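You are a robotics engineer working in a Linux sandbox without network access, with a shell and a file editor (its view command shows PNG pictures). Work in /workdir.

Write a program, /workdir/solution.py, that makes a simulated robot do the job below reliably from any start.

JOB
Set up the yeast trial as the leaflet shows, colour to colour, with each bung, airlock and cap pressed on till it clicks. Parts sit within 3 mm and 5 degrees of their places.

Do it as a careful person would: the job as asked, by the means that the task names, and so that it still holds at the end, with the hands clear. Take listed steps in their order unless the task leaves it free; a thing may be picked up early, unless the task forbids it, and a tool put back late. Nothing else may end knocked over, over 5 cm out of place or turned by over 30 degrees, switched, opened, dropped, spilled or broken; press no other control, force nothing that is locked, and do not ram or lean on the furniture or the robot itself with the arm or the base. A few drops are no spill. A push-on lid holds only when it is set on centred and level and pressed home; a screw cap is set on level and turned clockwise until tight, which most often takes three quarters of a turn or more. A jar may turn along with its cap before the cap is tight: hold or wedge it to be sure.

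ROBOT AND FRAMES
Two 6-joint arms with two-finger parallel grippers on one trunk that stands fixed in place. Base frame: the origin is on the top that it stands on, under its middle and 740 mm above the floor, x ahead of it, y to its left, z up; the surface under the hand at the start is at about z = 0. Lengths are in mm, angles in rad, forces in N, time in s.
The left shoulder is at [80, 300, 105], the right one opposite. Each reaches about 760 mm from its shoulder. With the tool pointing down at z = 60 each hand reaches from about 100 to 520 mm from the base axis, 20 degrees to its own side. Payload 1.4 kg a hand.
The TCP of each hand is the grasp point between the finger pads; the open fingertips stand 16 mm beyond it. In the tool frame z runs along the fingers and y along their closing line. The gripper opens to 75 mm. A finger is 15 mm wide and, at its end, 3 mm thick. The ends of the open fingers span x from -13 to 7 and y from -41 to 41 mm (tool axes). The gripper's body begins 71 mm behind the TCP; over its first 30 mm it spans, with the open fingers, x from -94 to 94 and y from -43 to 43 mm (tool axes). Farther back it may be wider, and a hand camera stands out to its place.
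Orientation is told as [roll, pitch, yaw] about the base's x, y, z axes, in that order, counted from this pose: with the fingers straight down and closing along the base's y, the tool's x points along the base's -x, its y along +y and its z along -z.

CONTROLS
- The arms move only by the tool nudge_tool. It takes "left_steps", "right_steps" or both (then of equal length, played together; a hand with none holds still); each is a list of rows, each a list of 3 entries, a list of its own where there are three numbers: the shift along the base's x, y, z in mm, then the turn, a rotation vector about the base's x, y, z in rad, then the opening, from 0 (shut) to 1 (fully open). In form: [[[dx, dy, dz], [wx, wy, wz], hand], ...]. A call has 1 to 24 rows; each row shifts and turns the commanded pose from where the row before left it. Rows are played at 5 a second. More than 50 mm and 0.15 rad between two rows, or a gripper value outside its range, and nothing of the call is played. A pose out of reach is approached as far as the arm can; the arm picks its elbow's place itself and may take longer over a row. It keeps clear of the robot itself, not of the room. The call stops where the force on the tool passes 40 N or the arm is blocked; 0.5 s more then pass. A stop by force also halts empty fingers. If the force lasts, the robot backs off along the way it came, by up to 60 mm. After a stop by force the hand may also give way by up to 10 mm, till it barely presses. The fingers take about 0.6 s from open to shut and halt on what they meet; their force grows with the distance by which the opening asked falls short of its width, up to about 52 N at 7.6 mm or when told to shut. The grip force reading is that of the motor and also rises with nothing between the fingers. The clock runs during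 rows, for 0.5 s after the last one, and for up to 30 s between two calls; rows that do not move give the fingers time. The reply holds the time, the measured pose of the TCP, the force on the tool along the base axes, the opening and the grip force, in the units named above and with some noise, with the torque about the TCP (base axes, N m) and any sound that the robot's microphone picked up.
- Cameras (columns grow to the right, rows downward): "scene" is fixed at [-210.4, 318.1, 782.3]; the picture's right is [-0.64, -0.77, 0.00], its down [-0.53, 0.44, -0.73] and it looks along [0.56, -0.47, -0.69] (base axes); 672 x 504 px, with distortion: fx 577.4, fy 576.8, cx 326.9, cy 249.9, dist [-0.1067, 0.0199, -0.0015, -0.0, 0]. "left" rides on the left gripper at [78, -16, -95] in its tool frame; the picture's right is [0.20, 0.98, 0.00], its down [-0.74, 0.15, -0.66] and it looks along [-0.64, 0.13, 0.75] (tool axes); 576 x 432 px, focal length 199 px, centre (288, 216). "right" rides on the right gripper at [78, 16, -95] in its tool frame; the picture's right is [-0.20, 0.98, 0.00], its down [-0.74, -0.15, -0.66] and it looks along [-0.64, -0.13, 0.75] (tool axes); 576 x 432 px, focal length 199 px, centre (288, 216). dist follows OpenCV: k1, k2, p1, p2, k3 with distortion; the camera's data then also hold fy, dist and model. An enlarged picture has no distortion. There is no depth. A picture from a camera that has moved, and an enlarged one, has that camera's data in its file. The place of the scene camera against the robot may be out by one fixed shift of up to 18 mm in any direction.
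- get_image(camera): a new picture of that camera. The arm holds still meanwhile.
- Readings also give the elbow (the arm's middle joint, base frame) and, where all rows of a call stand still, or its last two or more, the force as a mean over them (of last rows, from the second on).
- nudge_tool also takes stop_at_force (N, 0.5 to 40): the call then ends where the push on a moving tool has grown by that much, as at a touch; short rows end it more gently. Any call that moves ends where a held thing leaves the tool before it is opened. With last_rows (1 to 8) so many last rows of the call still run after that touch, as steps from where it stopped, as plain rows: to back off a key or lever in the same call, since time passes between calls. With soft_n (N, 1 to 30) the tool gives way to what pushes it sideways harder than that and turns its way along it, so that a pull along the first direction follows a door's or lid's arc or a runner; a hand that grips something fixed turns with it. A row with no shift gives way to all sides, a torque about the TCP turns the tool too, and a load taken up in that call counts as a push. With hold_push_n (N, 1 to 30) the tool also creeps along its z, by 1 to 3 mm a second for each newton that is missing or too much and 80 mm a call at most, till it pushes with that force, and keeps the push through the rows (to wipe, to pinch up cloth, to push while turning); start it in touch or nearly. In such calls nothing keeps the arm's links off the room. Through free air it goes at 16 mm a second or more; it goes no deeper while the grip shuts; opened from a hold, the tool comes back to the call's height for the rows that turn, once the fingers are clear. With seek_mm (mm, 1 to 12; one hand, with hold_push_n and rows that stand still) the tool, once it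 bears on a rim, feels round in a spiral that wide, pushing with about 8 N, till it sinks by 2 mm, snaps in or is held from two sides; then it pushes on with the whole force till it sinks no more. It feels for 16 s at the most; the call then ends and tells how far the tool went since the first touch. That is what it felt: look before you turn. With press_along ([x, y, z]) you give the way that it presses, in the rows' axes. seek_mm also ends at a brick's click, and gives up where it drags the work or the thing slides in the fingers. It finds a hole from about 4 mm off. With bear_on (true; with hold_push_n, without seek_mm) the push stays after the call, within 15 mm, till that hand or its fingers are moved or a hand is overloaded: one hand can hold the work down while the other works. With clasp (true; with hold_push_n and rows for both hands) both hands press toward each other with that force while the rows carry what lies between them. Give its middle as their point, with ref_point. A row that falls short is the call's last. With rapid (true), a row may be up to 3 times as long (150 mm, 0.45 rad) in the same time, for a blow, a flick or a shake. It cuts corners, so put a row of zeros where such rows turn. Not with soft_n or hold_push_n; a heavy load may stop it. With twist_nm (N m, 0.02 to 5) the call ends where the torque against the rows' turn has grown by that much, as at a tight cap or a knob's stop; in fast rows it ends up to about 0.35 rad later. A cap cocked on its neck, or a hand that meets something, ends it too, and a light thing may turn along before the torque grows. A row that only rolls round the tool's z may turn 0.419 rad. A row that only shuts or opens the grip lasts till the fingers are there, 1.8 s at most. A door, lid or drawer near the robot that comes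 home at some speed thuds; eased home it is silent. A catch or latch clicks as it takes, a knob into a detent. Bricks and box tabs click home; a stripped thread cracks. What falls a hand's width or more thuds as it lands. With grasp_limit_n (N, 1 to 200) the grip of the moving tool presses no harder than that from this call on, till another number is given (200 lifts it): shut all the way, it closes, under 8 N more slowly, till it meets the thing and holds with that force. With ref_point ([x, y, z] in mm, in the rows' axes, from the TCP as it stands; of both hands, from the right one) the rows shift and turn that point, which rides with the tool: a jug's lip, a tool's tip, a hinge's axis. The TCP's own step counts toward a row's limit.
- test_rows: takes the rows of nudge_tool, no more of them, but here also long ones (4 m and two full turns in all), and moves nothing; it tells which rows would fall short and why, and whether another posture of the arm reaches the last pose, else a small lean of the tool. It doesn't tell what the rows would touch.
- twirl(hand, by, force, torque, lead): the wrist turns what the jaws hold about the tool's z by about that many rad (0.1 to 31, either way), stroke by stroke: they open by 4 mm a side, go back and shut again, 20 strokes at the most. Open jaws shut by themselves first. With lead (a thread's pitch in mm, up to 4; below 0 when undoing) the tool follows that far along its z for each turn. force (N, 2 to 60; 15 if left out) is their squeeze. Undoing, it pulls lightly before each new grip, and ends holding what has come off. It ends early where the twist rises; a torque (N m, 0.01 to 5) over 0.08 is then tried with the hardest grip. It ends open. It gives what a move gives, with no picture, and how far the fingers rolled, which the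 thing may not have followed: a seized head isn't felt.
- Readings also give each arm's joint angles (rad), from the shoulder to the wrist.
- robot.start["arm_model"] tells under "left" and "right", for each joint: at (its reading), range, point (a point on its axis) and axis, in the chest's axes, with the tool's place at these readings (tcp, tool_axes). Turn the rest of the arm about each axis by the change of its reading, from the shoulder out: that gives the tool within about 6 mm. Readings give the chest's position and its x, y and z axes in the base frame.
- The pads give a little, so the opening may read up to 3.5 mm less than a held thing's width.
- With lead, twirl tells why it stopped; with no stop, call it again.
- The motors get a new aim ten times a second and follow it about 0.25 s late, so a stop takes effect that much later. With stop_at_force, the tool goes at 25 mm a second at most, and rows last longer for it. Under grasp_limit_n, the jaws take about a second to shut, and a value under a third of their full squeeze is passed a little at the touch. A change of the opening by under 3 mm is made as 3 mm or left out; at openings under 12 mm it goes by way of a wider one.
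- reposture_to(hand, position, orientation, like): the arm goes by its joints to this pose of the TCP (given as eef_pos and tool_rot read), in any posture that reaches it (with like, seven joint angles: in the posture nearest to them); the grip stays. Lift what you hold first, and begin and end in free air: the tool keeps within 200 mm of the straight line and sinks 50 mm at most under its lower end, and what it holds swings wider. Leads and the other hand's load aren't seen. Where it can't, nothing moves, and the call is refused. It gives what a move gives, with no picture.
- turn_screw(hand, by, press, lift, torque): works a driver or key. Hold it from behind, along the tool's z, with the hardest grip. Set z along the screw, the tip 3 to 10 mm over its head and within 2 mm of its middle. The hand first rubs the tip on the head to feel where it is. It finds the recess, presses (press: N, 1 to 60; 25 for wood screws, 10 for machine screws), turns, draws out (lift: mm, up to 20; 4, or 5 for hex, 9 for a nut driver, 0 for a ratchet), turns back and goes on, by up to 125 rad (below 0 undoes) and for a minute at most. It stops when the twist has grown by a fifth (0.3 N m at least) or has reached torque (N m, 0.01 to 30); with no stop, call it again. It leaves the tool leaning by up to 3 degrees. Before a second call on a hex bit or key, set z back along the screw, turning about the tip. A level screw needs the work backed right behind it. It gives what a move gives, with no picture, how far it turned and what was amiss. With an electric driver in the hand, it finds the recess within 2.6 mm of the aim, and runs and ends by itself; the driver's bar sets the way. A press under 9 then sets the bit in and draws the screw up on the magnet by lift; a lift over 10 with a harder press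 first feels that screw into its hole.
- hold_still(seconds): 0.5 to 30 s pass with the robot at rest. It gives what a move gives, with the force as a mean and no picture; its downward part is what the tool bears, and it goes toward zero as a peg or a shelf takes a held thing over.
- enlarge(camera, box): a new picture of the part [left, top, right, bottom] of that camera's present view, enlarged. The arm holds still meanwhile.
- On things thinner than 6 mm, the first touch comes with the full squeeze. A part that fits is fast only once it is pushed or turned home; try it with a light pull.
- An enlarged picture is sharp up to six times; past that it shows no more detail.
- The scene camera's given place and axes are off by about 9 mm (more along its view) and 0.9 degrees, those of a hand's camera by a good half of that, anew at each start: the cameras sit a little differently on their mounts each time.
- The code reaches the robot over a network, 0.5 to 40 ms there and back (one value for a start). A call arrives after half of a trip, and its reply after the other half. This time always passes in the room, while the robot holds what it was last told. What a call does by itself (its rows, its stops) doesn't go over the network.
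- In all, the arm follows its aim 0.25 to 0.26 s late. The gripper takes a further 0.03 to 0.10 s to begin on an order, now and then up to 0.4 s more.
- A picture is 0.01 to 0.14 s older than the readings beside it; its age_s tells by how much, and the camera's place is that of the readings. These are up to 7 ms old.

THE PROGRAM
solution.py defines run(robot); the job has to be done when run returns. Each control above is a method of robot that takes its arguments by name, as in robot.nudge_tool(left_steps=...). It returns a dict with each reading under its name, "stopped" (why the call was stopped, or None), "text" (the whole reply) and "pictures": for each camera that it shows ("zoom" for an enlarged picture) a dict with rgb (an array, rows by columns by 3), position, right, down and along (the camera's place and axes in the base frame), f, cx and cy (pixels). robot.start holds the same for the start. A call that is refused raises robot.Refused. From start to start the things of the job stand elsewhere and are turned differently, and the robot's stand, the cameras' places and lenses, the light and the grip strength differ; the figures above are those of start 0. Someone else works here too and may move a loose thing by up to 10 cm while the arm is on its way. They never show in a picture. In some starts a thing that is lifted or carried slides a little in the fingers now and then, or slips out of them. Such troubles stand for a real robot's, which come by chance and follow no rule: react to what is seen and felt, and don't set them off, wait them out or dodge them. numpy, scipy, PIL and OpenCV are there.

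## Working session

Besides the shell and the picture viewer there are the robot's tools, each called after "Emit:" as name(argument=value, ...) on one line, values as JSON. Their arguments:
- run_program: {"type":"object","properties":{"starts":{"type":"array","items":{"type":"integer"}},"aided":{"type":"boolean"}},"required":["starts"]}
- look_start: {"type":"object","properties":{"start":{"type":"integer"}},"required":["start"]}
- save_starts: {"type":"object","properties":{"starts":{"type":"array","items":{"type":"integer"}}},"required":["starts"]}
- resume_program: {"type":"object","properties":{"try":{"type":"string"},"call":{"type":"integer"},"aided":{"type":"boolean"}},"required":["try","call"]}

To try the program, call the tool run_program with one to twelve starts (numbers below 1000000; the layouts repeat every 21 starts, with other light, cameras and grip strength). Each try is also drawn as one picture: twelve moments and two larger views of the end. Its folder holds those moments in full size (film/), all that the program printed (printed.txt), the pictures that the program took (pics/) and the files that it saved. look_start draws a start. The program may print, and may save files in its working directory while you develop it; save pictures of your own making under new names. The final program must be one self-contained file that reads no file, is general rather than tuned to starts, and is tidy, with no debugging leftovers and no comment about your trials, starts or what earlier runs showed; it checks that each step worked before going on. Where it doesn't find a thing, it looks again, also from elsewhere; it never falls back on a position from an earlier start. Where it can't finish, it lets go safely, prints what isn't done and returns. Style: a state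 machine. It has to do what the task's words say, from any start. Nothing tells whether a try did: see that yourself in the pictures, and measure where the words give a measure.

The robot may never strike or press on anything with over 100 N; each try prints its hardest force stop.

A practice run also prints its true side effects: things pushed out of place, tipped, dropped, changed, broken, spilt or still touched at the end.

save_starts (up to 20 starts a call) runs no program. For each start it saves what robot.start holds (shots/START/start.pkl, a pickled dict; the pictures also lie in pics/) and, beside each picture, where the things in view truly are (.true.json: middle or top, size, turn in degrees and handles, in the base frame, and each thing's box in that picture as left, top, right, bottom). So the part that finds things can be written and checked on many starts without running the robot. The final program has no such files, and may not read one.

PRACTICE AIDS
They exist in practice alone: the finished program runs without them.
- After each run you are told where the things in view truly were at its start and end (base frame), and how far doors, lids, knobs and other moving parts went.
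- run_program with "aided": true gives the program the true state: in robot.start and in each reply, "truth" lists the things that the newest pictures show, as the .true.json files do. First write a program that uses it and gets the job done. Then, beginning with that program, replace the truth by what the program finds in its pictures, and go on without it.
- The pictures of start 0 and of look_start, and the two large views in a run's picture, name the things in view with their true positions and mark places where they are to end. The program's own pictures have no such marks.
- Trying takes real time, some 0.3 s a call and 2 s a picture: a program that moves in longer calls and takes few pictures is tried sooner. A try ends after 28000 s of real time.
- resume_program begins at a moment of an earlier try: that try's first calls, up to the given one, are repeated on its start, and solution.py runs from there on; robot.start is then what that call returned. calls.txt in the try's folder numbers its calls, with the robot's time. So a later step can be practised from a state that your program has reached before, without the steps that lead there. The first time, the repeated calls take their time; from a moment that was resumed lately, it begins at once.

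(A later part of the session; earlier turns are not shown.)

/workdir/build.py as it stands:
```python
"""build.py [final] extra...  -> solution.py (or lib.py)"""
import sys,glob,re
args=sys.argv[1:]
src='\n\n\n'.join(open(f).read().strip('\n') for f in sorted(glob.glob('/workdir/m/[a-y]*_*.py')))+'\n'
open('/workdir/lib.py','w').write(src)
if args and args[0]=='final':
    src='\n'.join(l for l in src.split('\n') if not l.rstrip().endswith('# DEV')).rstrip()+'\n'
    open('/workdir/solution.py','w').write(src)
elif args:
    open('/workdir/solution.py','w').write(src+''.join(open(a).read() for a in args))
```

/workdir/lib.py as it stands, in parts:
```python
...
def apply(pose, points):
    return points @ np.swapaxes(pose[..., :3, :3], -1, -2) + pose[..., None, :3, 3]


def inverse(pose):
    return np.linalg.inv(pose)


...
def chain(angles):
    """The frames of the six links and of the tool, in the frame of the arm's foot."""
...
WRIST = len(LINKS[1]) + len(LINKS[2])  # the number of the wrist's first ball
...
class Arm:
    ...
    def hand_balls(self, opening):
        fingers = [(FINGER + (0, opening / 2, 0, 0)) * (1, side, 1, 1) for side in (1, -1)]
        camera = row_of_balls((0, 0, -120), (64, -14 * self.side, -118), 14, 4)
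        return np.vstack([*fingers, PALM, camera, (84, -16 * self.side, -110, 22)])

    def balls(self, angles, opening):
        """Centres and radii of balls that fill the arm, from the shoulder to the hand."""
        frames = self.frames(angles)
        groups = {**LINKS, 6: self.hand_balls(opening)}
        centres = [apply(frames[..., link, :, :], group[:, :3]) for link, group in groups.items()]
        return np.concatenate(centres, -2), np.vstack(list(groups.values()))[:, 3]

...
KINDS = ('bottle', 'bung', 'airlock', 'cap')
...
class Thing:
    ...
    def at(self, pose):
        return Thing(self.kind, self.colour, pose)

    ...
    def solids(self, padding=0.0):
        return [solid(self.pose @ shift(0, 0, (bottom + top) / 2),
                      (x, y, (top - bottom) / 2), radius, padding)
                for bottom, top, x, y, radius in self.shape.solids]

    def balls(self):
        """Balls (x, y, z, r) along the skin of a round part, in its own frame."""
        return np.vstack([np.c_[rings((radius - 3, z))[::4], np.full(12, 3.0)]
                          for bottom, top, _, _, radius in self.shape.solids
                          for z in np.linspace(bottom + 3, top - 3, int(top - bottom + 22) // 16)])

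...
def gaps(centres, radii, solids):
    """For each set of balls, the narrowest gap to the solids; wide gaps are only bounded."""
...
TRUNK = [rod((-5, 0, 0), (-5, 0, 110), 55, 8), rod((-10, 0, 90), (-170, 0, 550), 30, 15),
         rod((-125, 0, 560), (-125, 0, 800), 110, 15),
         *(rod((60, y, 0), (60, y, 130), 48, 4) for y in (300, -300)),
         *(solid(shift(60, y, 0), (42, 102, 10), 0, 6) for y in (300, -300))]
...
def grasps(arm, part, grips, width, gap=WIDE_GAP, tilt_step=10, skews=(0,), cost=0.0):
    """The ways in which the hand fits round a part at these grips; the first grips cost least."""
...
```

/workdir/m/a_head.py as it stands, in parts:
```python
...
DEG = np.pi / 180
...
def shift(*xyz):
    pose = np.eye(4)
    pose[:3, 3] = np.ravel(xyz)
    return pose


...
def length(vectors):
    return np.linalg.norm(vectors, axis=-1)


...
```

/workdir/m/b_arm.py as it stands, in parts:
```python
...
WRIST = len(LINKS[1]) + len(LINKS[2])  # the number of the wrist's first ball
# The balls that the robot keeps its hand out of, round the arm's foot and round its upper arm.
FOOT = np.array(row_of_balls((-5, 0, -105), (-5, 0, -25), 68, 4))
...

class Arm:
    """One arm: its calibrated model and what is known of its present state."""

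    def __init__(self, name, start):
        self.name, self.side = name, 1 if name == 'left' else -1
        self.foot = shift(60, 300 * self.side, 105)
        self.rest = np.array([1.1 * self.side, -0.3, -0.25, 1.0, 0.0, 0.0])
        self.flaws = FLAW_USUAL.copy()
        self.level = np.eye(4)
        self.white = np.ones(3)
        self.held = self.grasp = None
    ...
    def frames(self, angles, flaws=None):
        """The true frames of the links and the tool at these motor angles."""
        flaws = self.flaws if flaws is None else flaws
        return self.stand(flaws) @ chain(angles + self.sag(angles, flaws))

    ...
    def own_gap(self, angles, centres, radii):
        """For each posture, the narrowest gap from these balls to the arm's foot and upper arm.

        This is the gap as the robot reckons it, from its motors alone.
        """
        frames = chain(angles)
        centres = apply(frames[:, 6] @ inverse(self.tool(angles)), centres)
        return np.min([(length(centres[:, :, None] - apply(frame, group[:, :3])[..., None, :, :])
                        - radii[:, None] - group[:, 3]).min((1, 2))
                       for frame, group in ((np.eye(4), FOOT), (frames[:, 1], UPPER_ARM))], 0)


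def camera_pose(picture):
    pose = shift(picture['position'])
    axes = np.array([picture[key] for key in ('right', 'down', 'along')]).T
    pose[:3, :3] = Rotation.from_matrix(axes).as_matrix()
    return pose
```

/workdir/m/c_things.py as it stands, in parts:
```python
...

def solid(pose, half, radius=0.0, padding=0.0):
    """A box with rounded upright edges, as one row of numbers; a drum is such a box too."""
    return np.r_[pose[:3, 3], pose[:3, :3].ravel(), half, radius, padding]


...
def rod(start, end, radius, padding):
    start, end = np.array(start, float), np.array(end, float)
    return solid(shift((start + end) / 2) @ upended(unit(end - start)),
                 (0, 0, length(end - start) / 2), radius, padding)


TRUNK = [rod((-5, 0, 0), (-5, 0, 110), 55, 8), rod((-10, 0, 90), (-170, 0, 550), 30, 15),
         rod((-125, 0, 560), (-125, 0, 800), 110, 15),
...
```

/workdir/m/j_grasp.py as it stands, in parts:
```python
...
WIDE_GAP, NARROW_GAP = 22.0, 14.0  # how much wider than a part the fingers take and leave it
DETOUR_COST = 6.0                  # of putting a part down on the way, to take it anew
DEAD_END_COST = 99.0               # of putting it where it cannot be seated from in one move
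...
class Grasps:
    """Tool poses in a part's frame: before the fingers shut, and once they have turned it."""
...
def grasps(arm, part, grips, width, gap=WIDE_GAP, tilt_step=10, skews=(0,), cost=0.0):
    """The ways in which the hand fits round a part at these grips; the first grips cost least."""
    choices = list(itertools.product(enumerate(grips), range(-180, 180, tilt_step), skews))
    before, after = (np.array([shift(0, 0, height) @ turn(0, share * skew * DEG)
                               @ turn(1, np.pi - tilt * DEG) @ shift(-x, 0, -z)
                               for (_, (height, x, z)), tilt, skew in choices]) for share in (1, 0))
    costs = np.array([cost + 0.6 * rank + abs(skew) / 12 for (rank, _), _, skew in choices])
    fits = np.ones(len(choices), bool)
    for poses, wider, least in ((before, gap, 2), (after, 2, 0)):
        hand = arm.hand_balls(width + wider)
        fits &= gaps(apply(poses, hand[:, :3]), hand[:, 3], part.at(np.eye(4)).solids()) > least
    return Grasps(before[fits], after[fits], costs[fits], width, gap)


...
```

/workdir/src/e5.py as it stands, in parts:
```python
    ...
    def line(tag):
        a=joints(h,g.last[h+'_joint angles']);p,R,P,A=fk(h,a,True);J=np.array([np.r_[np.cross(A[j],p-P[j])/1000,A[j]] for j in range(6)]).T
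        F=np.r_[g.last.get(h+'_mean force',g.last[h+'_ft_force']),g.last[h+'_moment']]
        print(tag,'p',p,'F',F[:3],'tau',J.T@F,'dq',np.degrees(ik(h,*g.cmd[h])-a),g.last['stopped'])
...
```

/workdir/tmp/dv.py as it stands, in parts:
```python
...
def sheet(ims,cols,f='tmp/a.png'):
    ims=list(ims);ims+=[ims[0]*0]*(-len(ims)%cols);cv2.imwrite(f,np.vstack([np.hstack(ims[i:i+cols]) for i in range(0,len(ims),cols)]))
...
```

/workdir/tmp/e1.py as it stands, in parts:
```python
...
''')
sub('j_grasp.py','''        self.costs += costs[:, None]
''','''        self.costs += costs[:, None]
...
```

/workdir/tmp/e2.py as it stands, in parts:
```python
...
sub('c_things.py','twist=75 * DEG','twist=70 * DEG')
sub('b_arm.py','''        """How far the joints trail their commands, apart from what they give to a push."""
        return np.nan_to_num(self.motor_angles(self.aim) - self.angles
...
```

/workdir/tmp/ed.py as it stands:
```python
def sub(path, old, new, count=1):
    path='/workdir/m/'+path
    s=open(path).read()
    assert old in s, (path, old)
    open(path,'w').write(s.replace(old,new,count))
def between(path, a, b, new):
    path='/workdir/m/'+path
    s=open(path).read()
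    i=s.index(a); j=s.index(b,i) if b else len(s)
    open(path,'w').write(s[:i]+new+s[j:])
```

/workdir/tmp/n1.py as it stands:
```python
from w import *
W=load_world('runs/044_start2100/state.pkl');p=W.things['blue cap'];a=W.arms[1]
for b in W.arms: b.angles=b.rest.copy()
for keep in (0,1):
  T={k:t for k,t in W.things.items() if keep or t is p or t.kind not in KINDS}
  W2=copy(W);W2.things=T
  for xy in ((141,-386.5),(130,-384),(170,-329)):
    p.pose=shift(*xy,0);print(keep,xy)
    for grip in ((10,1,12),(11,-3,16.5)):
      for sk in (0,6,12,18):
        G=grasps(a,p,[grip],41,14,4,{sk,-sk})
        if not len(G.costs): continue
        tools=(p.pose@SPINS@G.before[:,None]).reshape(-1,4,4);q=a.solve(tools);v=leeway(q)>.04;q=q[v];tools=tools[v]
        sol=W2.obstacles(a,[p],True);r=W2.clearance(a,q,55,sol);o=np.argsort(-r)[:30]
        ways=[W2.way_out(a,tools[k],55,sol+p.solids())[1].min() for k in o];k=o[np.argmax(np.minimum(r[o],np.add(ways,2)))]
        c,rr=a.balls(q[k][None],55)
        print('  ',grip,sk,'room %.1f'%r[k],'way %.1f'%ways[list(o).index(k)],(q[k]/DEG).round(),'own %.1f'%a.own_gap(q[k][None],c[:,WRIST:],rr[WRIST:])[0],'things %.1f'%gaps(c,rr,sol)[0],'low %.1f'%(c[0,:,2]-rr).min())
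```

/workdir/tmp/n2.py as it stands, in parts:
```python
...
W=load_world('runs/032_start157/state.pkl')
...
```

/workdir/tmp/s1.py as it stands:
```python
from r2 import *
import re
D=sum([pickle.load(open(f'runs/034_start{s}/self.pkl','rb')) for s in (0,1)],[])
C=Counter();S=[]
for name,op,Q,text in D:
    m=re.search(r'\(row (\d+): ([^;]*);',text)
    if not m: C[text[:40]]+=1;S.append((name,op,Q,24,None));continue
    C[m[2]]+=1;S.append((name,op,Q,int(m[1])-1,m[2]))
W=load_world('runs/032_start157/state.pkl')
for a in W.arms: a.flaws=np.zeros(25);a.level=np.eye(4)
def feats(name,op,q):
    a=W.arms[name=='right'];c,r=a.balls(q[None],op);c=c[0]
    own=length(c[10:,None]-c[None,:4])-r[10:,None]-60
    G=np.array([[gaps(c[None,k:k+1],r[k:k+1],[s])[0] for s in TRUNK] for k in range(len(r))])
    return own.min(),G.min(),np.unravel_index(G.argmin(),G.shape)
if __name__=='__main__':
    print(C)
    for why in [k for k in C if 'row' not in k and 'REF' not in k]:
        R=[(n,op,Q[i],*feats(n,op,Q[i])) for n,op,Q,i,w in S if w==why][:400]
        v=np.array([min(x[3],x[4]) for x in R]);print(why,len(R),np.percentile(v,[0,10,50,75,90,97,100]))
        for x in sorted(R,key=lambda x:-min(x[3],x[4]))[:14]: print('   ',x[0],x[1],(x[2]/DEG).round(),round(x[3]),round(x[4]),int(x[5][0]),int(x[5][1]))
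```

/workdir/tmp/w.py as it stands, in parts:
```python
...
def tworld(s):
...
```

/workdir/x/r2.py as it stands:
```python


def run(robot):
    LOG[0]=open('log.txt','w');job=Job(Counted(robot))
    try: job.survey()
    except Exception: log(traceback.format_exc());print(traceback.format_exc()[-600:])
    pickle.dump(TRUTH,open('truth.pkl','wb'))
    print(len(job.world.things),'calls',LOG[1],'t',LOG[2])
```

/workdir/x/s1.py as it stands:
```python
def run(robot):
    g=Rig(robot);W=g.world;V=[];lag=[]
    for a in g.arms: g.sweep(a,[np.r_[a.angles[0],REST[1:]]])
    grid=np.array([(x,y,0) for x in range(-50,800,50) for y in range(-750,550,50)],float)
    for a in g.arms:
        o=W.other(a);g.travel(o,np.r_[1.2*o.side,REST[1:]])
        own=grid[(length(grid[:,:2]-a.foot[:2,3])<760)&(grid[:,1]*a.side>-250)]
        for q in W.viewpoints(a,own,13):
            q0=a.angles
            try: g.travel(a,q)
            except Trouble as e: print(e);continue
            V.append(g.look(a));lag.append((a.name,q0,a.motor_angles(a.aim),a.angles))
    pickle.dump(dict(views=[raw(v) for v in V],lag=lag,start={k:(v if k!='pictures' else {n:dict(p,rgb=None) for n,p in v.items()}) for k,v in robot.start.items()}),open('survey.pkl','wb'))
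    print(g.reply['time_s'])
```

View /workdir/tmp/a.png

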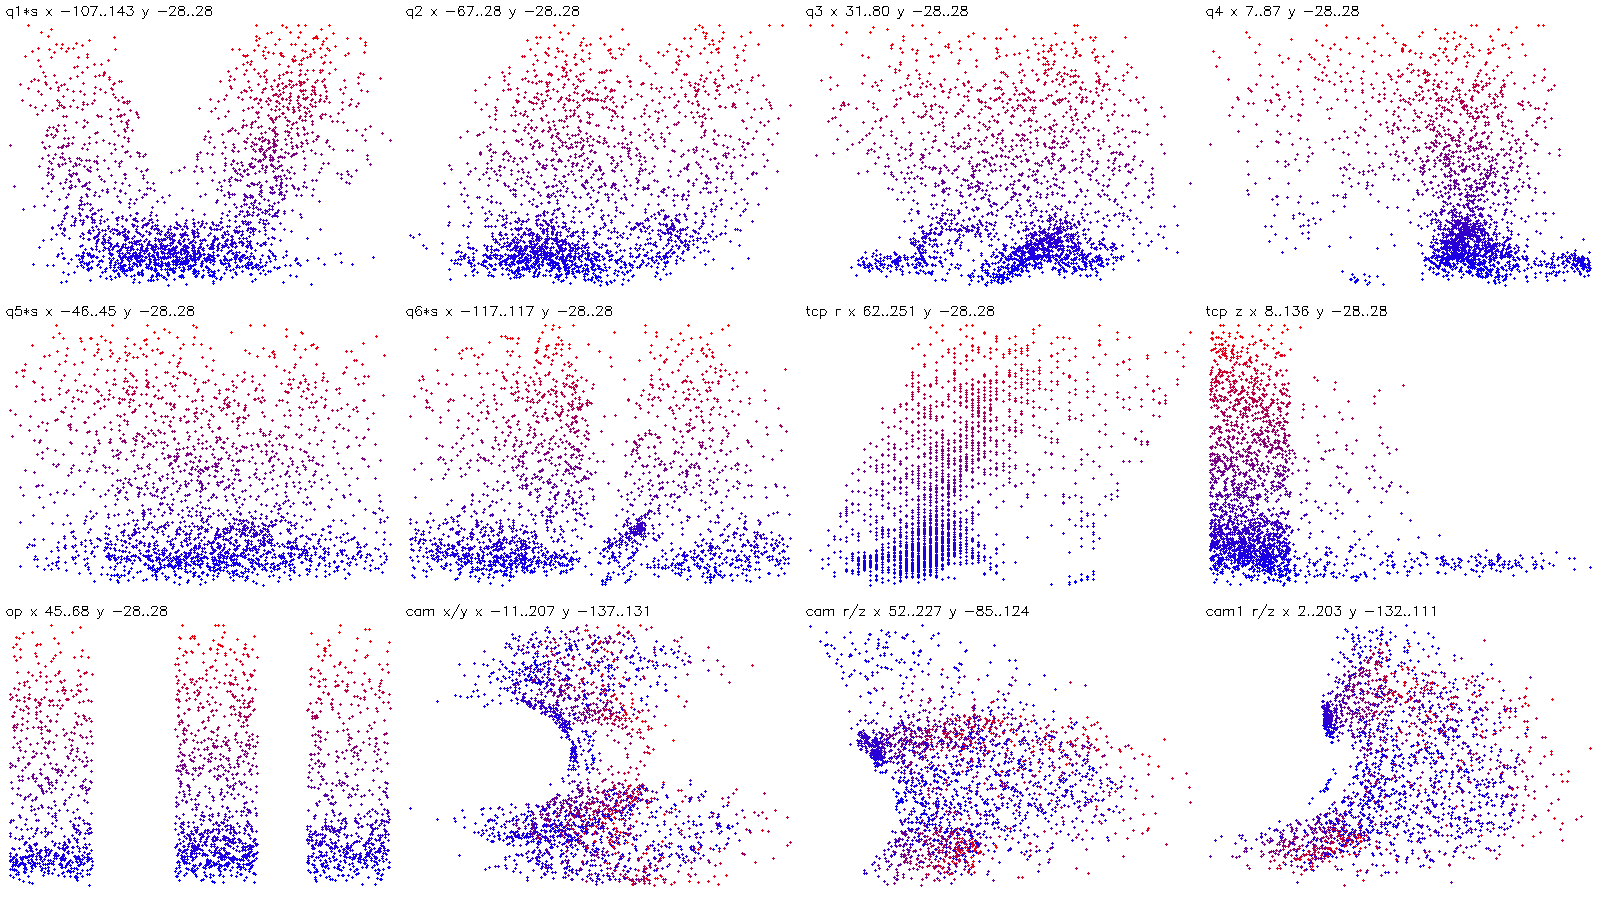

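```bash
cd /workdir && cat > tmp/n4.py <<'EOF'
from n2 import *
from scipy.optimize import least_squares
def prep(X):
    C=[];U=[]
    for n,op,q,*_ in X:
        a=W.arms[n=='right'];c,r=a.balls(q[None],op);c=apply(inverse(a.foot),c[0])[WRIST:];C.append(c);U.append(apply(inverse(chain(q)[1]),c))
    return np.array(C)+(0,0,105),np.array(U),r[WRIST:]
C,U,r=prep(X);Y=np.array([x[3] for x in X]);S=np.array([x[4] for x in X])
if __name__=='__main__':
  ims=[]
  for (i,j) in ((0,1),(1,2),(0,2)):
    im=np.full((800,800,3),255,np.uint8)
    fr=C[Y==0].reshape(-1,3);rr=np.tile(r,(Y==0).sum());k=3-i-j
    lim={2:(5,25),0:(-10,25),1:(-20,20)}[k];m=(fr[:,k]>lim[0])&(fr[:,k]<lim[1])
    for p,q in zip(fr[m],rr[m]): cv2.circle(im,(int(400+2.5*p[i]),int((400 if j==1 else 700)-2.5*p[j])),int(2.5*q),(200,150,50),-1)
    for v in range(-150,300,25):
        cv2.line(im,(int(400+2.5*v),0),(int(400+2.5*v),800),(0,0,0) if v%100==0 else (200,200,200));y=int((400 if j==1 else 700)-2.5*v);cv2.line(im,(0,y),(800,y),(0,0,0) if v%100==0 else (200,200,200))
    ims.append(cv2.resize(im,None,fx=.7,fy=.7,interpolation=cv2.INTER_AREA))
  sheet(ims,3)
EOF
./py tmp/n4.py
```

```text
(no output)
```

View /workdir/tmp/a.png

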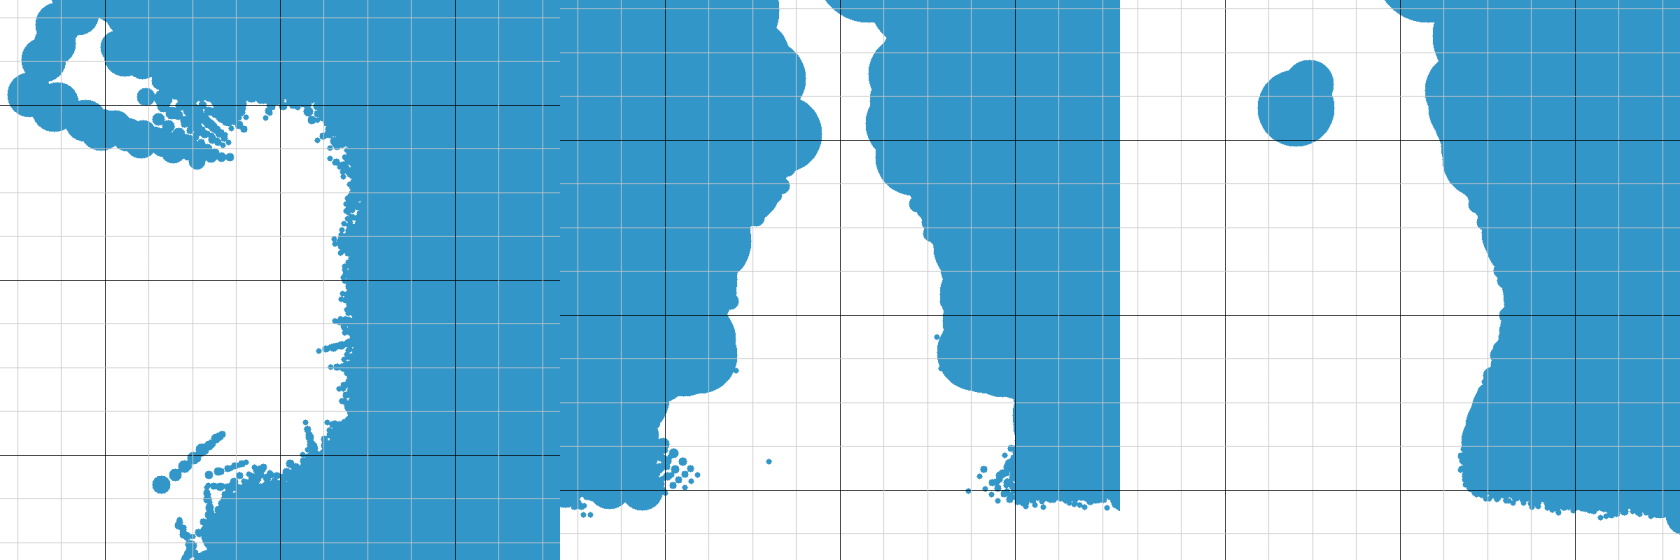

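```bash
cd /workdir && cat > tmp/n5.py <<'EOF'
from n4 import *
import s1
# older, more general probes too
X2=[]
for n,op,Q,i,w in s1.S:
    if w and 'meet' not in w: continue
    if w and i>0: X2.append((n,op,Q[i],1,np.nan))
    for j in range(max(i-1,3),i) if w else (23,): X2.append((n,op,Q[j],0,-1))
C2,U2,_=prep(X2);Y2=np.array([x[3] for x in X2])
def box(P,c,h,rad):
    x,y,z=np.moveaxis(np.abs(P-c)-h,-1,0);ac=np.hypot(np.maximum(x,0),np.maximum(y,0))+np.minimum(np.maximum(x,y),0)-rad
    return np.hypot(np.maximum(ac,0),np.maximum(z,0))+np.minimum(np.maximum(ac,z),0)
def caps(P,c,z0,z1,rad): return np.sqrt((P[...,0]-c)**2+P[...,1]**2+(P[...,2]-np.clip(P[...,2],z0,z1))**2)-rad
def parts(p,C,U):
    return np.stack([box(C,(p[0],0,0),(p[1],p[2],p[3]),p[4]),caps(C,p[5],p[6],p[7],p[8]),caps(U,p[9],p[10],264,p[11]),caps(U,p[12],p[13],p[13],p[14])],-1)-r[:,None]
near=(parts(np.array([0,20,80,53,20,0,60,100,57,0,0,42,0,0,50.]),C,U).min((0,2))<15)
def res(p):
    g=parts(p,C,U).min((1,2));return np.where(Y==1,g+S,np.minimum(g+3,0))
p=np.array([0,20,80,53,18,0,70,100,55,0,0,42,0,0,50.])
p=least_squares(res,p,loss='soft_l1',f_scale=2,diff_step=1e-2,x_scale=5,max_nfev=30).x;print(p.round(1))
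P=parts(p,C,U);g=P.min((1,2));b=Y==1;e=g+S
print(np.percentile(e[b],[0,1,10,50,90,97,99,100]),np.percentile(g[~b],[0,1,10]))
k=np.array([np.unravel_index(x.argmin(),x.shape) for x in P]);k[:,0]-=len(r)
for key,c in Counter(map(tuple,k[b].tolist())).most_common(20):
    m=b&(k==key).all(1);print(key,c,np.percentile(e[m],[0,10,50,90,100]),W.arms[0].hand_balls(55)[key[0]] if -key[0]<=len(W.arms[0].hand_balls(55)) else '')
g2=parts(p,C2,U2).min((1,2));t=np.array([gaps(W.arms[n=='right'].balls(q[None],op)[0][:,3:],W.arms[0].balls(q[None],op)[1][3:],TRUNK[:3])[0] for n,op,q,*_ in X2]);g2=np.minimum(g2,t)
for lo,hi in zip([-99,-12,-6,-3,0,3,6,9,12,18,25],[-12,-6,-3,0,3,6,9,12,18,25,999]):
    m=(g2>=lo)&(g2<hi);n=(g>=lo)&(g<hi);print(lo,hi,m.sum(),Y2[m].sum(),'|',n.sum(),Y[n].sum())
EOF
./py tmp/n5.py
```

```text
[  1.3   3.7  73.9  59.   34.1  -2.6  97.9 100.6  66.2  -5.    0.   48.4  -6.4  -3.9  51.5]
[-21.1  -7.6  -2.9   1.3   4.7   6.5   7.6  51.7] [-23.4  -8.3  -3.8]
(-1, 0) 302 [-8.7 -5.6 -2.6  0.4  4.2] [  84.  -16. -110.   22.]
(-1, 2) 173 [-3.1 -1.3  0.8  3.  51.7] [  84.  -16. -110.   22.]
(-35, 3) 163 [-2.9 -1.7  0.4  3.4  6.6] [  3.  -52.5 -56.    5. ]
(-89, 3) 157 [-3.9 -1.8  0.7  3.   6.3] [  3.   52.5 -56.    5. ]
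(-136, 0) 117 [-15.7  -7.2   0.7   5.5   8.4] [ 5.4 29.1 14.5  1.6]
(-11, 3) 93 [-6.1 -4.1 -0.8  2.2  5.8] [ -4.  33. -75.  13.]
(-26, 3) 83 [-6.3 -3.1 -0.6  2.1  3.9] [ -4. -33. -75.  13.]
(-82, 0) 81 [-21.1  -6.1   0.3   4.4   7.4] [  5.4 -29.1  14.5   1.6]
(-36, 0) 78 [-1.  -0.1  1.5  4.2  7. ] [  3.  -46.8 -44.7   5. ]
(-90, 0) 77 [-0.4  0.2  1.9  4.3  5.8] [  3.   46.8 -44.7   5. ]
(-37, 0) 67 [-0.8  0.3  2.5  4.6  6.1] [  3.  -41.2 -33.3   5. ]
(-35, 0) 56 [-2.5 -1.6  0.9  5.1  6.6] [  3.  -52.5 -56.    5. ]
(-91, 0) 53 [-1.6  0.3  2.4  5.2  6.1] [  3.   41.2 -33.3   5. ]
(-35, 1) 45 [-3.6 -1.7  1.1  4.1  7.3] [  3.  -52.5 -56.    5. ]
(-89, 1) 44 [-1.6 -0.8  2.   4.9  9. ] [  3.   52.5 -56.    5. ]
(-89, 0) 44 [-3.8 -0.9  2.5  6.4 28.4] [  3.   52.5 -56.    5. ]
(-38, 0) 26 [0.8 1.6 2.8 4.5 5.9] [  3.  -35.5 -22.    5. ]
(-92, 0) 25 [1.5 1.8 3.4 5.7 6.7] [  3.   35.5 -22.    5. ]
(-45, 0) 24 [-6.8 -0.8  4.5  8.1 10.2] [-83.  -39.5 -55.   12. ]
(-136, 3) 24 [0.3 0.7 2.3 3.5 4.1] [ 5.4 29.1 14.5  1.6]
-99 -12 477 282 | 43 28
-12 -6 262 119 | 621 395
-6 -3 129 38 | 1667 772
-3 0 126 25 | 2899 844
0 3 129 34 | 2221 237
3 6 94 17 | 1153 40
6 9 89 13 | 607 1
9 12 71 8 | 358 0
12 18 136 8 | 331 0
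18 25 105 6 | 79 1
25 999 2074 144 | 33 1
```

```bash
cd /workdir && cat > tmp/e.py <<'EOF'
from ed import *
s=open('/workdir/m/c_things.py').read()
i=s.index('def solid(pose');j=s.index('TRUNK = [')
funcs=s[i:j].rstrip()+'\n'
open('/workdir/m/c_things.py','w').write(s[:i]+s[j:])
a=open('/workdir/m/a_head.py').read().rstrip()
open('/workdir/m/a_head.py','w').write(a+'\n\n\n# ---------------------------------------------------------------- solids\n\n'+funcs)
between('b_arm.py',"# The balls that the robot keeps","\n\nclass Arm",'''# The solids that the robot keeps its hand out of, round the arm's foot and round its upper arm.
FOOT = [solid(shift(0, 0, -105), (4, 74, 59), 34, 4), solid(shift(-3, 0, -5), (0, 0, 0), 0, 70)]
UPPER_ARM = [rod((-5, 0, 0), (-5, 0, 264), 0, 53)]
''')
between('b_arm.py',"        return np.min([(length(centres[:, :, None]","\n\ndef camera_pose",'''        return np.minimum(gaps(centres, radii, FOOT),
                          gaps(apply(inverse(frames[:, 1]), centres), radii, UPPER_ARM))
''')
EOF
PYTHONPATH=tmp python3 tmp/e.py; python3 build.py; cat > tmp/n6.py <<'EOF'
from n2 import *
Y=np.array([x[3] for x in X]);g=[]
for n,op,q,*_ in X:
    a=W.arms[n=='right'];c,r=a.balls(q[None],op);g.append(a.own_gap(q[None],c[:,WRIST:],r[WRIST:])[0])
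g=np.array(g)
for lo,hi in zip([-99,-12,-6,-3,0,3,6,9,12,18,25],[-12,-6,-3,0,3,6,9,12,18,25,999]):
    n=(g>=lo)&(g<hi);print(lo,hi,n.sum(),Y[n].sum())
a=W.arms[1]
for q in ([-74.2,-3.6,47.1,63.8,10.1,25.9],[-77,-4.5,48.4,63.3,11,29],[-74.8,-2.3,46.4,65.4,9.7,24.6],[-66.1,-11.1,49.1,63,4.7,22.5],[-79.5,-1.9,41.7,72.2,9.6,18.4]):
    q=np.array([q])*DEG;c,r=a.balls(q,57);print(a.own_gap(q,c[:,WRIST:],r[WRIST:]))
EOF
./py tmp/n6.py; ./py tmp/n1.py | grep -A8 "^1"
```

```text
-99 -12 193 120
-12 -6 2011 939
-6 -3 2890 826
-3 0 2388 351
0 3 1209 71
3 6 617 10
6 9 357 0
9 12 182 0
12 18 101 0
18 25 45 1
25 999 19 1
[-3.6]
[-6.1]
[-5.2]
[-4.1]
[-8.4]
1 (141, -386.5)
   (10, 1, 12) 0 room 11.6 way 6.0 [-22. -16.  55.  59.  -8. -41.] own 11.6 things 14.5 low 4.8
   (10, 1, 12) 6 room 8.6 way 6.0 [-40. -21.  55.  59.   4. -47.] own 11.3 things 18.2 low 2.9
   (10, 1, 12) 12 room -0.3 way 6.0 [-44. -16.  53.  58. -11.  28.] own 2.1 things 3.1 low -0.1
   (10, 1, 12) 18 room -9.0 way 6.0 [-50.  -9.  49.  63.  11. -52.] own 24.2 things 27.6 low -3.0
   (11, -3, 16.5) 0 room 11.7 way 6.0 [-25. -16.  53.  61.  -8. -38.] own 11.7 things 17.9 low 11.0
   (11, -3, 16.5) 6 room 17.9 way 6.0 [-32. -11.  50.  62.  -3. -39.] own 17.9 things 18.6 low 7.9
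   (11, -3, 16.5) 12 room 15.9 way 6.0 [-47. -16.  51.  62.   7. -49.] own 16.8 things 24.0 low 5.3
   (11, -3, 16.5) 18 room 6.9 way 6.0 [-51. -10.  49.  64.  10. -53.] own 21.7 things 25.2 low 2.3
1 (130, -384)
   (10, 1, 12) 0 room 5.3 way 6.0 [-23. -13.  55.  60.  -9. -35.] own 5.3 things 9.5 low 4.4
   (10, 1, 12) 6 room 6.3 way 6.0 [-35. -16.  54.  61.  -1. -43.] own 9.6 things 12.7 low 2.1
   (10, 1, 12) 12 room -0.3 way 6.0 [-50. -17.  53.  61.   8. -46.] own 6.1 things 12.2 low -0.1
   (10, 1, 12) 18 room -9.0 way 6.0 [-52. -12.  51.  63.  10. -54.] own 14.3 things 16.9 low -3.0
   (11, -3, 16.5) 0 room 5.7 way 5.7 [-24. -14.  54.  62. -10. -35.] own 5.7 things 7.9 low 10.8
   (11, -3, 16.5) 6 room 11.8 way 6.0 [-31.  -9.  51.  64.  -5. -38.] own 12.3 things 11.8 low 7.8
   (11, -3, 16.5) 12 room 14.3 way 6.0 [-40.  -8.  49.  65.   1. -43.] own 14.3 things 15.2 low 4.9
   (11, -3, 16.5) 18 room 6.9 way 6.0 [-56. -13.  50.  65.  11. -52.] own 13.5 things 11.5 low 2.3
1 (170, -329)
   (10, 1, 12) 0 room 15.4 way 6.0 [-35. -18.  55.  59.   4.  30.] own 16.7 things 20.3 low 5.1
   (10, 1, 12) 6 room 8.6 way 6.0 [-21. -22.  55.  58.  -5.  32.] own 9.3 things 19.2 low 2.9
   (10, 1, 12) 12 room -0.3 way 6.0 [-11. -18.  54.  59. -10.  30.] own 3.0 things 11.5 low -0.1
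   (10, 1, 12) 18 room -9.0 way 6.0 [-15. -11.  51.  63.  11. -54.] own 16.3 things 13.9 low -3.0
   (11, -3, 16.5) 0 room 17.0 way 6.0 [-37. -15.  53.  61.   5.  28.] own 17.0 things 20.6 low 11.0
   (11, -3, 16.5) 6 room 19.1 way 6.0 [-27. -15.  52.  62.  -1.  33.] own 19.1 things 19.4 low 8.1
   (11, -3, 16.5) 12 room 15.5 way 6.0 [-17. -14.  51.  62.  -7.  37.] own 20.6 things 16.3 low 5.2
   (11, -3, 16.5) 18 room 6.9 way 6.0 [-17. -12.  50.  65.  11. -55.] own 13.6 things 18.0 low 2.3
```

```bash
cd /workdir && cat > tmp/n7.py <<'EOF'
from w import *
W=tworld(0);a=W.arms[1]
for kind in KINDS:
    p=Thing(kind,'red',np.eye(4));S=p.shape
    for width,*grips in [(S.width,*S.grips)]+S.far_grips:
        for g in grips:
            G=grasps(a,p,[g],width,16,10);h=a.hand_balls(width-12)
            b=-gaps(apply(G.after,h[:,:3]),h[:,3],p.solids());tilt=np.arctan2(length(G.after[:,:2,2])*np.sign(-G.after[:,2,0]),-G.after[:,2,2])/DEG
            print(kind,g,' '.join(f'{t:.0f}:{x:.1f}' for t,x in zip(tilt,b) if abs(t)<101))
EOF
./py tmp/n7.py; grep -h "move .* leave" runs/03[5-9]*/log.txt runs/04*/log.txt | awk '{print $5,$11,$13,$15}' | sort | uniq -c | awk '{printf "%s %s w%s h%s t%s; ", $1,$2,$3,$4,$5}'
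```

```text
bottle (119, -1, 7) -60:5.9 -50:5.9 -40:5.8 -30:5.8 -20:5.8 -10:5.8 0:5.9 10:5.9 20:5.9 30:5.9 40:5.9 50:5.9 60:5.9 70:5.9 80:5.9 90:5.8 100:5.8
bottle (119, -1, 11) -70:5.8 -60:5.9 -50:5.9 -40:5.9 -30:5.9 -20:5.9 -10:5.9 0:5.8 10:5.9 20:5.9 30:5.9 40:5.8 50:5.9 60:5.9 70:5.9 80:5.8 90:5.8 100:5.9
bung (22, 0, 10) -100:6.0 -90:6.0 -80:6.0 -70:6.0 -60:6.0 -50:6.0 -40:6.0 -30:6.0 -20:6.0 -10:6.0 0:6.0 10:6.0 20:6.0 30:6.0 40:6.0 50:6.0 60:6.0 70:6.0 80:6.0 90:6.0 100:6.0
bung (19, 0, 12) -100:5.8 -90:5.8 -80:5.8 -70:5.8 -60:5.8 -50:5.9 -40:5.9 -30:5.9 -20:6.0 -10:6.0 0:6.0 10:6.0 20:5.9 30:5.9 40:5.9 50:5.8 60:5.8 70:5.9 80:5.8 90:5.8 100:5.8
bung (21, 0, 12) -100:5.8 -90:5.8 -80:5.8 -70:5.8 -60:5.8 -50:5.9 -40:5.9 -30:5.9 -20:6.0 -10:6.0 0:6.0 10:6.0 20:6.0 30:6.0 40:5.9 50:5.9 60:5.9 70:5.8 80:5.8 90:5.8 100:5.8
bung (21, -3, 17) -100:5.8 -90:5.8 -80:5.7 -70:5.7 -60:5.7 -50:5.7 -40:5.7 -30:5.8 -20:5.8 -10:5.9 0:5.9 10:5.9 20:5.7 30:5.6 40:5.6 50:5.7 60:5.9 70:5.9 80:5.8 90:5.8 100:5.7
airlock (58, -1, 6) -100:6.0 -90:5.7 -80:5.9 -70:6.0 -60:6.0 -50:6.0 -40:6.0 -30:6.0 -20:6.0 -10:6.0 0:6.0 10:6.0 20:6.0 30:6.0 40:6.0 50:6.0 60:6.0 70:6.0 80:6.0 90:5.7 100:5.9
airlock (76, -1, 8) -100:6.0 -90:6.0 -80:6.0 -70:6.0 -60:6.0 -50:6.0 -40:6.0 -30:6.0 -20:5.9 -10:5.9 0:6.0 10:6.0 20:6.0 30:6.0 40:6.0 50:6.0 60:6.0 70:6.0 80:6.0 90:6.0 100:6.0
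airlock (38, -1, 8) -100:6.0 -90:6.0 -80:6.0 -70:6.0 -60:6.0 -50:6.0 -40:6.0 -30:5.9 -20:6.0 -10:6.0 0:6.0 10:6.0 20:6.0 30:6.0 40:6.0 50:6.0 60:6.0 70:6.0 80:6.0 90:6.0 100:6.0
airlock (52, -1, 12) -100:5.9 -90:5.8 -80:5.9 -70:6.0 -60:6.0 -50:6.0 -40:6.0 -30:6.0 -20:6.0 -10:6.0 0:6.0 10:6.0 20:6.0 30:6.0 40:6.0 50:6.0 60:6.0 70:6.0 80:5.9 90:5.8 100:5.9
airlock (36, -1, 13) -100:6.0 -90:5.9 -80:5.9 -70:5.9 -60:6.0 -50:6.0 -40:5.9 -30:6.0 -20:6.0 -10:6.0 0:6.0 10:6.0 20:6.0 30:6.0 40:6.0 50:6.0 60:6.0 70:6.0 80:5.9 90:5.9 100:6.0
airlock (82, -1, 13) -100:5.9 -90:5.9 -80:6.0 -70:6.0 -60:6.0 -50:5.9 -40:5.9 -30:5.9 -20:5.9 -10:5.9 0:5.9 10:6.0 20:6.0 30:6.0 40:6.0 50:6.0 60:6.0 70:6.0 80:6.0 90:5.9 100:5.9
airlock (13, -1, 13) -100:5.1 -90:4.7 -80:5.4
airlock (7, -1, 13) -100:5.8 -90:4.7 -80:4.7 -70:4.8 -60:5.9 90:4.7 100:5.4
cap (10, 1, 12) -100:5.8 -90:5.7 -80:5.7 -70:5.8 -60:5.8 -50:5.8 -40:5.9 -30:5.9 -20:5.9 -10:5.9 0:5.9 10:5.9 20:5.8 30:5.8 40:5.8 50:5.9 60:5.9 70:5.9 80:5.8 90:5.7 100:5.7
cap (6, 1, 12) -100:5.8 -90:5.7 -80:5.7 -70:5.8 -60:5.9 -50:5.9 -40:5.9 -30:5.8 -20:5.8 -10:5.9 0:5.9 10:5.9 20:5.9 30:5.9 40:5.8 50:5.9 60:5.9 70:5.9 80:5.8 90:5.7 100:5.7
cap (11, 1, 12) -100:5.8 -90:5.7 -80:5.8 -70:5.9 -60:5.9 -50:5.8 -40:5.9 -30:5.9 -20:5.9 -10:5.9 0:5.9 10:5.9 20:5.8 30:5.8 40:5.8 50:5.9 60:5.9 70:5.9 80:5.8 90:5.7 100:5.7
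cap (11, -3, 16.5) -100:5.8 -90:5.8 -80:5.7 -70:5.7 -60:5.7 -50:5.7 -40:5.7 -30:5.7 -20:5.3 -10:4.9 0:4.6 10:5.2 20:5.5 30:5.4 40:5.4 50:5.5 60:5.5 70:5.6 80:5.7 90:5.8 100:5.8
cap (12, -7, 20) -100:4.3 -90:3.3 -80:2.5 -70:2.6 -60:2.3 -50:0.5 -40:-0.1 -30:-0.3 -20:-0.3 -10:-0.2 0:0.1 10:1.5 20:3.0 30:3.5 40:3.5 50:3.9 60:4.8 70:4.8 80:4.9 90:5.0 100:5.4
2 airlock w34 h31.23 t140.0; 1 airlock w34 h35.63 t100.0; 3 airlock w34 h37.6 t-100.0; 1 airlock w34 h41.68 t-70.0; 1 airlock w34 h42.16 t140.0; 2 airlock w34 h54.13 t120.0; 1 airlock w34 h55.01 t110.0; 5 airlock w34 h60.99 t-70.0; 1 airlock w34 h62.51 t-34.0; 1 airlock w34 h70.09 t130.0; 1 airlock w34 h71.13 t120.0; 1 airlock w34 h72.32 t110.0; 1 airlock w34 h76.4 t80.0; 1 airlock w34 h80.1 t94.0; 1 airlock w34 h86.37 t66.0; 1 airlock w34 h88.2 t-66.0; 2 airlock w34 h93.11 t-36.0; 1 airlock w9 h-2.12 t130.0; 2 airlock w9 h-2.44 t132.0; 1 airlock w9 h-3.05 t136.0; 1 airlock w9 h-3.33 t138.0; 1 airlock w9 h14.9 t-86.0; 1 airlock w9 h2.4 t140.0; 1 airlock w9 h5.73 t-100.0; 7 airlock wh htilt t[; 1 airlock wh htilt t[-31.2; 1 airlock wh htilt t[-38.8; 1 airlock wh htilt t[-68.6; 1 airlock wh htilt t[12.2; 2 bung w38 h28.43 t50.0; 1 bung w38 h9.81 t140.0; 2 bung wh htilt t[; 1 bung wh htilt t[-25.7; 1 cap w41 h-2.48 t-130.0; 4 cap w41 h19.49 t50.0; 1 cap w41 h19.89 t-30.0; 4 cap w41 h20.89 t30.0; 1 cap w41 h20.93 t-20.0; 3 cap w41 h21.64 t-10.0; 1 cap w41 h22.0 t0.0; 1 cap w41 h31.25 t-44.0; 3 cap w41 h31.55 t-42.0; 3 cap w41 h31.82 t-40.0; 4 cap w41 h32.07 t-38.0; 3 cap w41 h32.29 t-36.0; 3 cap w41 h32.5 t-34.0; 2 cap w41 h32.67 t-32.0; 2 cap w41 h32.82 t-30.0; 3 cap w41 h32.95 t-28.0; 2 cap w41 h33.04 t-26.0; 2 cap w41 h33.1 t-14.0; 1 cap w41 h33.12 t-24.0; 3 cap w41 h33.17 t-22.0; 1 cap w41 h33.18 t-18.0; 1 cap w41 h33.19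 t-20.0; 10 cap wh htilt t[; 1 cap wh htilt t[-10.6; 1 cap wh htilt t[-13.3; 1 cap wh htilt t[-13.9; 1 cap wh htilt t[-39.3; 1 cap wh htilt t[-59.1; 1 cap wh htilt t[-67.8; 1 cap wh htilt t[-7.7; 1 cap wh htilt t[-72.7; 1 cap wh htilt t[-76.8; 1 cap wh htilt t[-82.6; 1 cap wh htilt t[-85.7; 1 cap wh htilt t[-91.4; 
```

```bash
cd /workdir && cat > tmp/e.py <<'EOF'
from ed import *
between('j_grasp.py',"    fits = np.ones(len(choices), bool)\n","    return Grasps(before[fits]",'''
    def room(poses, wider):
        hand = arm.hand_balls(width + wider)
        return gaps(apply(poses, hand[:, :3]), hand[:, 3], part.at(np.eye(4)).solids())

    fits = (room(before, gap) > 2) & (room(after, 2) > 0) & (room(after, -12) < -BITE)
''')
sub('j_grasp.py',"DETOUR_COST = 6.0 ","BITE = 3.6                         # how far the pads must overlap a part\nDETOUR_COST = 6.0 ")
EOF
PYTHONPATH=tmp python3 tmp/e.py; python3 build.py; grep -B12 -A22 "Traceback" runs/044_start2100/log.txt | cut -c1-200; for s in 2111 2118 2115; do echo == $s; grep -B9 -A12 -E "cannot be put|cannot reach" runs/044_start$s/log.txt | cut -c1-210; done
```

```text
[335 479s] CHOOSE blue cap
[335 479s]    move blue airlock right leave 11.88 0 w 34 h 71.13 tilt 120.0 [ -79.8   -1.    38.1   59.3   27.8 -108.6] [288.  171.9]
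[335 479s] APPROACH blue airlock
[342 503s]    measure blue airlock 0.6 0.9 1.0 [ 126.  -524.3   17.1] lean 90.3 d [1.9 0.2 0.3] 
[345 504s]    measure blue airlock 0.68 0.81 1.0 [ 125.9 -524.5   16.8] lean 90.2 d [-0.1 -0.2 -0.4] 
[345 504s] GRIP blue airlock
[347 506s]    settle [ 0.1  0.4 -0.1] [ 0.3 -0.   0.2] 0 [ 0.1  0.4 -0.1  0.3 -0.   0.2]
[348 508s]    grip 32.8 35.6 [-0.4 -0.3 -0. ]
[348 508s] LIFT blue airlock
[351 509s]    measure blue airlock 0.66 0.84 1.0 [ 114.5 -529.5   68.1] lean 90.2 d [-0.4  0.4  0.7] 
[351 509s] CARRY blue airlock
[351 509s]    stance 3.07 [ 64.9  67.1 -66.   56.6  -1.3   4. ]
[351 509s] TROUBLE Traceback (most recent call last):
  File "solution.py", line 1973, in run
    state = getattr(self, state.name.lower())()
  File "solution.py", line 2205, in carry
    self.rig.travel(arm, arm.solve(shift(rise * UP) @ stance.tool))
    ~~~~~~~~~~~~~~~^^^^^^^^^^^^^^^^^^^^^^^^^^^^^^^^^^^^^^^^^^^^^^^^
  File "solution.py", line 1443, in travel
    return self.sweep(arm, postures, 0.7 if arm.held else 1.0)
           ~~~~~~~~~~^^^^^^^^^^^^^^^^^^^^^^^^^^^^^^^^^^^^^^^^^
  File "solution.py", line 1429, in sweep
    steps = difference(trail[:-1], trail[1:])
  File "solution.py", line 72, in difference
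    Rotation.from_matrix(rotation).as_rotvec()], -1)
    ~~~~~~~~~~~~~~~~~~~~^^^^^^^^^^
  File "scipy/spatial/transform/_rotation.pyx", line 1159, in scipy.spatial.transform._rotation.Rotation.from_matrix
    u, s, vh = gufunc(a, signature=signature)
               ~~~~~~^^^^^^^^^^^^^^^^^^^^^^^^
    raise LinAlgError("SVD did not converge")
numpy.linalg.LinAlgError: SVD did not converge

[351 509s] RECOVER blue airlock
== 2111
[201 311s] APPROACH yellow airlock
[212 334s]    measure yellow airlock 0.75 0.51 1.0 [ 568.6 -128.3   17.5] lean 90.0 d [ 0.2 -3.   0.5] 
[215 336s]    measure yellow airlock 0.74 0.47 1.0 [ 568.8 -128.2   17.5] lean 90.1 d [-0.   0.1  0. ] 
[215 336s] GRIP yellow airlock
[217 338s]    settle [-0.1 -0.8 -0.1] [ 0.2  0.2 -0.1] 0 [-0.1 -0.8 -0.1  0.2  0.2 -0.1]
[218 339s]    grip 32.8 39.2 [-2.6  2.3  0.3]
[218 339s] LIFT yellow airlock
[221 341s]    measure yellow airlock 0.73 0.39 1.0 [ 559.6 -109.8   59.7] lean 90.6 d [ 2.6 -0.1  1.6] 
[221 341s] CARRY yellow airlock
[221 341s] TROUBLE the yellow airlock cannot be put there the way it is held
[221 341s] RECOVER yellow airlock
[224 343s]    measure yellow airlock 0.78 0.57 1.0 [552.9 -91.9 107.3] lean 90.8 d [-0.1 -0.4  0.2] 
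[224 343s] CARRY yellow airlock
[224 343s]    stance 4.79 [-81.   -0.3  45.1  32.3  47.8 -74.9]
[228 352s] SET_DOWN yellow airlock
[229 352s]    measure yellow airlock 0.71 0.67 1.0 [219.9  62.3  40.6] lean 90.4 d [ 0.1  0.7 -0.2] 
[230 352s] BARRED left 5 left hand would fall short: row 1, 2, 3, 4 (row 1: the arm would meet the robot's body; short by 5.0 mm and 0.017 rad; no clear posture reaches the last pose from here; it does with the
[230 352s] TROUBLE the left arm would fall short
[230 352s] RECOVER yellow airlock
[233 354s]    measure yellow airlock 0.68 0.66 1.0 [218.7  61.2  90.3] lean 90.5 d [-0.5  0.3  0.1] 
[233 354s] CARRY yellow airlock
[233 354s]    stance 9.21 [ -78.7   24.    16.7   73.1   43.1 -114.9]
== 2118
[297 446s] APPROACH yellow airlock
[304 457s]    measure yellow airlock 0.35 0.72 0.57 [ 383.4 -279.6   39.9] lean 49.6 d [0.7 1.9 1.2] 
[307 459s]    measure yellow airlock 0.38 0.95 0.5 [ 385.9 -279.2   40.5] lean 50.8 d [ 1.9 -0.2  1.3] 
[307 459s] GRIP yellow airlock
[313 466s]    settle [-2.9 -0.4 -0.9] [-0.6  0.9  0.7] 2 [-1.3  0.5  0.4 -0.3 -0.2  0.2]
[314 468s]    grip 32.6 34.9 [ 0.4 -0.2  0.9]
[314 468s] LIFT yellow airlock
[317 469s]    measure yellow airlock 0.42 0.86 1.0 [ 385.2 -277.2   92.1] lean 46.5 d [ 0.2  0.5 -2.8] 
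[317 469s] CARRY yellow airlock
[317 469s] TROUBLE the yellow airlock cannot be put there the way it is held
[317 469s] RECOVER yellow airlock
[320 471s]    measure yellow airlock 0.48 0.97 1.0 [ 372.4 -280.1  142.9] lean 46.9 d [-1.8 -0.2  1.7] 
[320 471s] CARRY yellow airlock
[320 471s]    stance 5.03 [51.2 35.1 -3.6 72.7 -1.  -9.8]
[322 477s] SET_DOWN yellow airlock
[323 477s]    measure yellow airlock 0.5 0.97 1.0 [248.9 -91.5  41.3] lean 90.2 d [ 0.6 -0.4  1.2] 
[327 481s] RELEASE yellow airlock
[330 483s] CHECK yellow airlock
[331 483s]    measure yellow airlock 0.52 0.92 1.0 [256.6 -94.3  18.3] lean 90.8 d [ 7.4 -4.7  2. ] 
[331 483s] CHOOSE yellow airlock
[331 483s]    move yellow bottle right seat 1.53 0 w 35 h 123.72 tilt 40.0 [19.9 10.8  9.1 30.5 -1.1  0.3] [ 377.1 -197.1]
[331 483s] APPROACH yellow bottle
== 2115
[713 813s] RELEASE red airlock
[717 818s] CHECK red airlock
[718 818s]    measure red airlock 0.46 0.87 0.88 [369.5 -96.  174. ] lean 0.4 d [1.7 1.5 2.3] 
[719 818s]    measure red bung 0.87 1.0 0.68 [368.3 -97.9 135.6] lean 0.1 d [ 0.4 -0.1 -0.5] 
[719 818s]    check [ 2.  -0.8  4.3] 4.33 False False
[719 818s] CHOOSE red airlock
[719 818s]    move red airlock right refit 0.0 0 w 34 h 62.7 tilt 30.0 [ 30.9   5.3  -5.2  60.4  10.6 -23.7] [368.3 -97.9]
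[719 818s] APPROACH red airlock
[724 823s]    measure red airlock 0.66 0.83 1.0 [369.3 -96.1 193. ] lean 179.5 d [ -0.7  -0.1 107. ] 
[724 823s] TROUBLE the right arm cannot reach there
[724 823s] RECOVER red airlock
[724 823s] LET_GO red airlock
[726 825s] CHOOSE red airlock
[726 825s]    move blue airlock right seat 5.34 0 w 34 h 57.0 tilt 90.0 [-22.8  52.2 -37.8  68.3  -0.1  56.7] [ 366.7 -289.1]
[726 825s] APPROACH blue airlock
[731 832s]    measure blue airlock 0.64 0.91 1.0 [ 520.5 -436.2   15.8] lean 90.4 d [-0.6 -2.  -0.9] 
[734 834s]    measure blue airlock 0.69 0.89 1.0 [ 521.6 -436.1   16. ] lean 90.5 d [1.1 0.  0.3] 
[734 834s] GRIP blue airlock
[736 836s]    settle [-0.4 -0.3  1.4] [-0.6 -0.1 -0.1] 0 [-0.4 -0.3  1.4 -0.6 -0.1 -0.1]
[737 838s]    grip 33.0 36.8 [ 1.9 -0.7 -0.1]
[737 838s] LIFT blue airlock
[740 839s]    measure blue airlock 0.59 0.96 1.0 [ 514.9 -436.7   68.1] lean 89.7 d [ 1.3 -1.3  2.6] 
```

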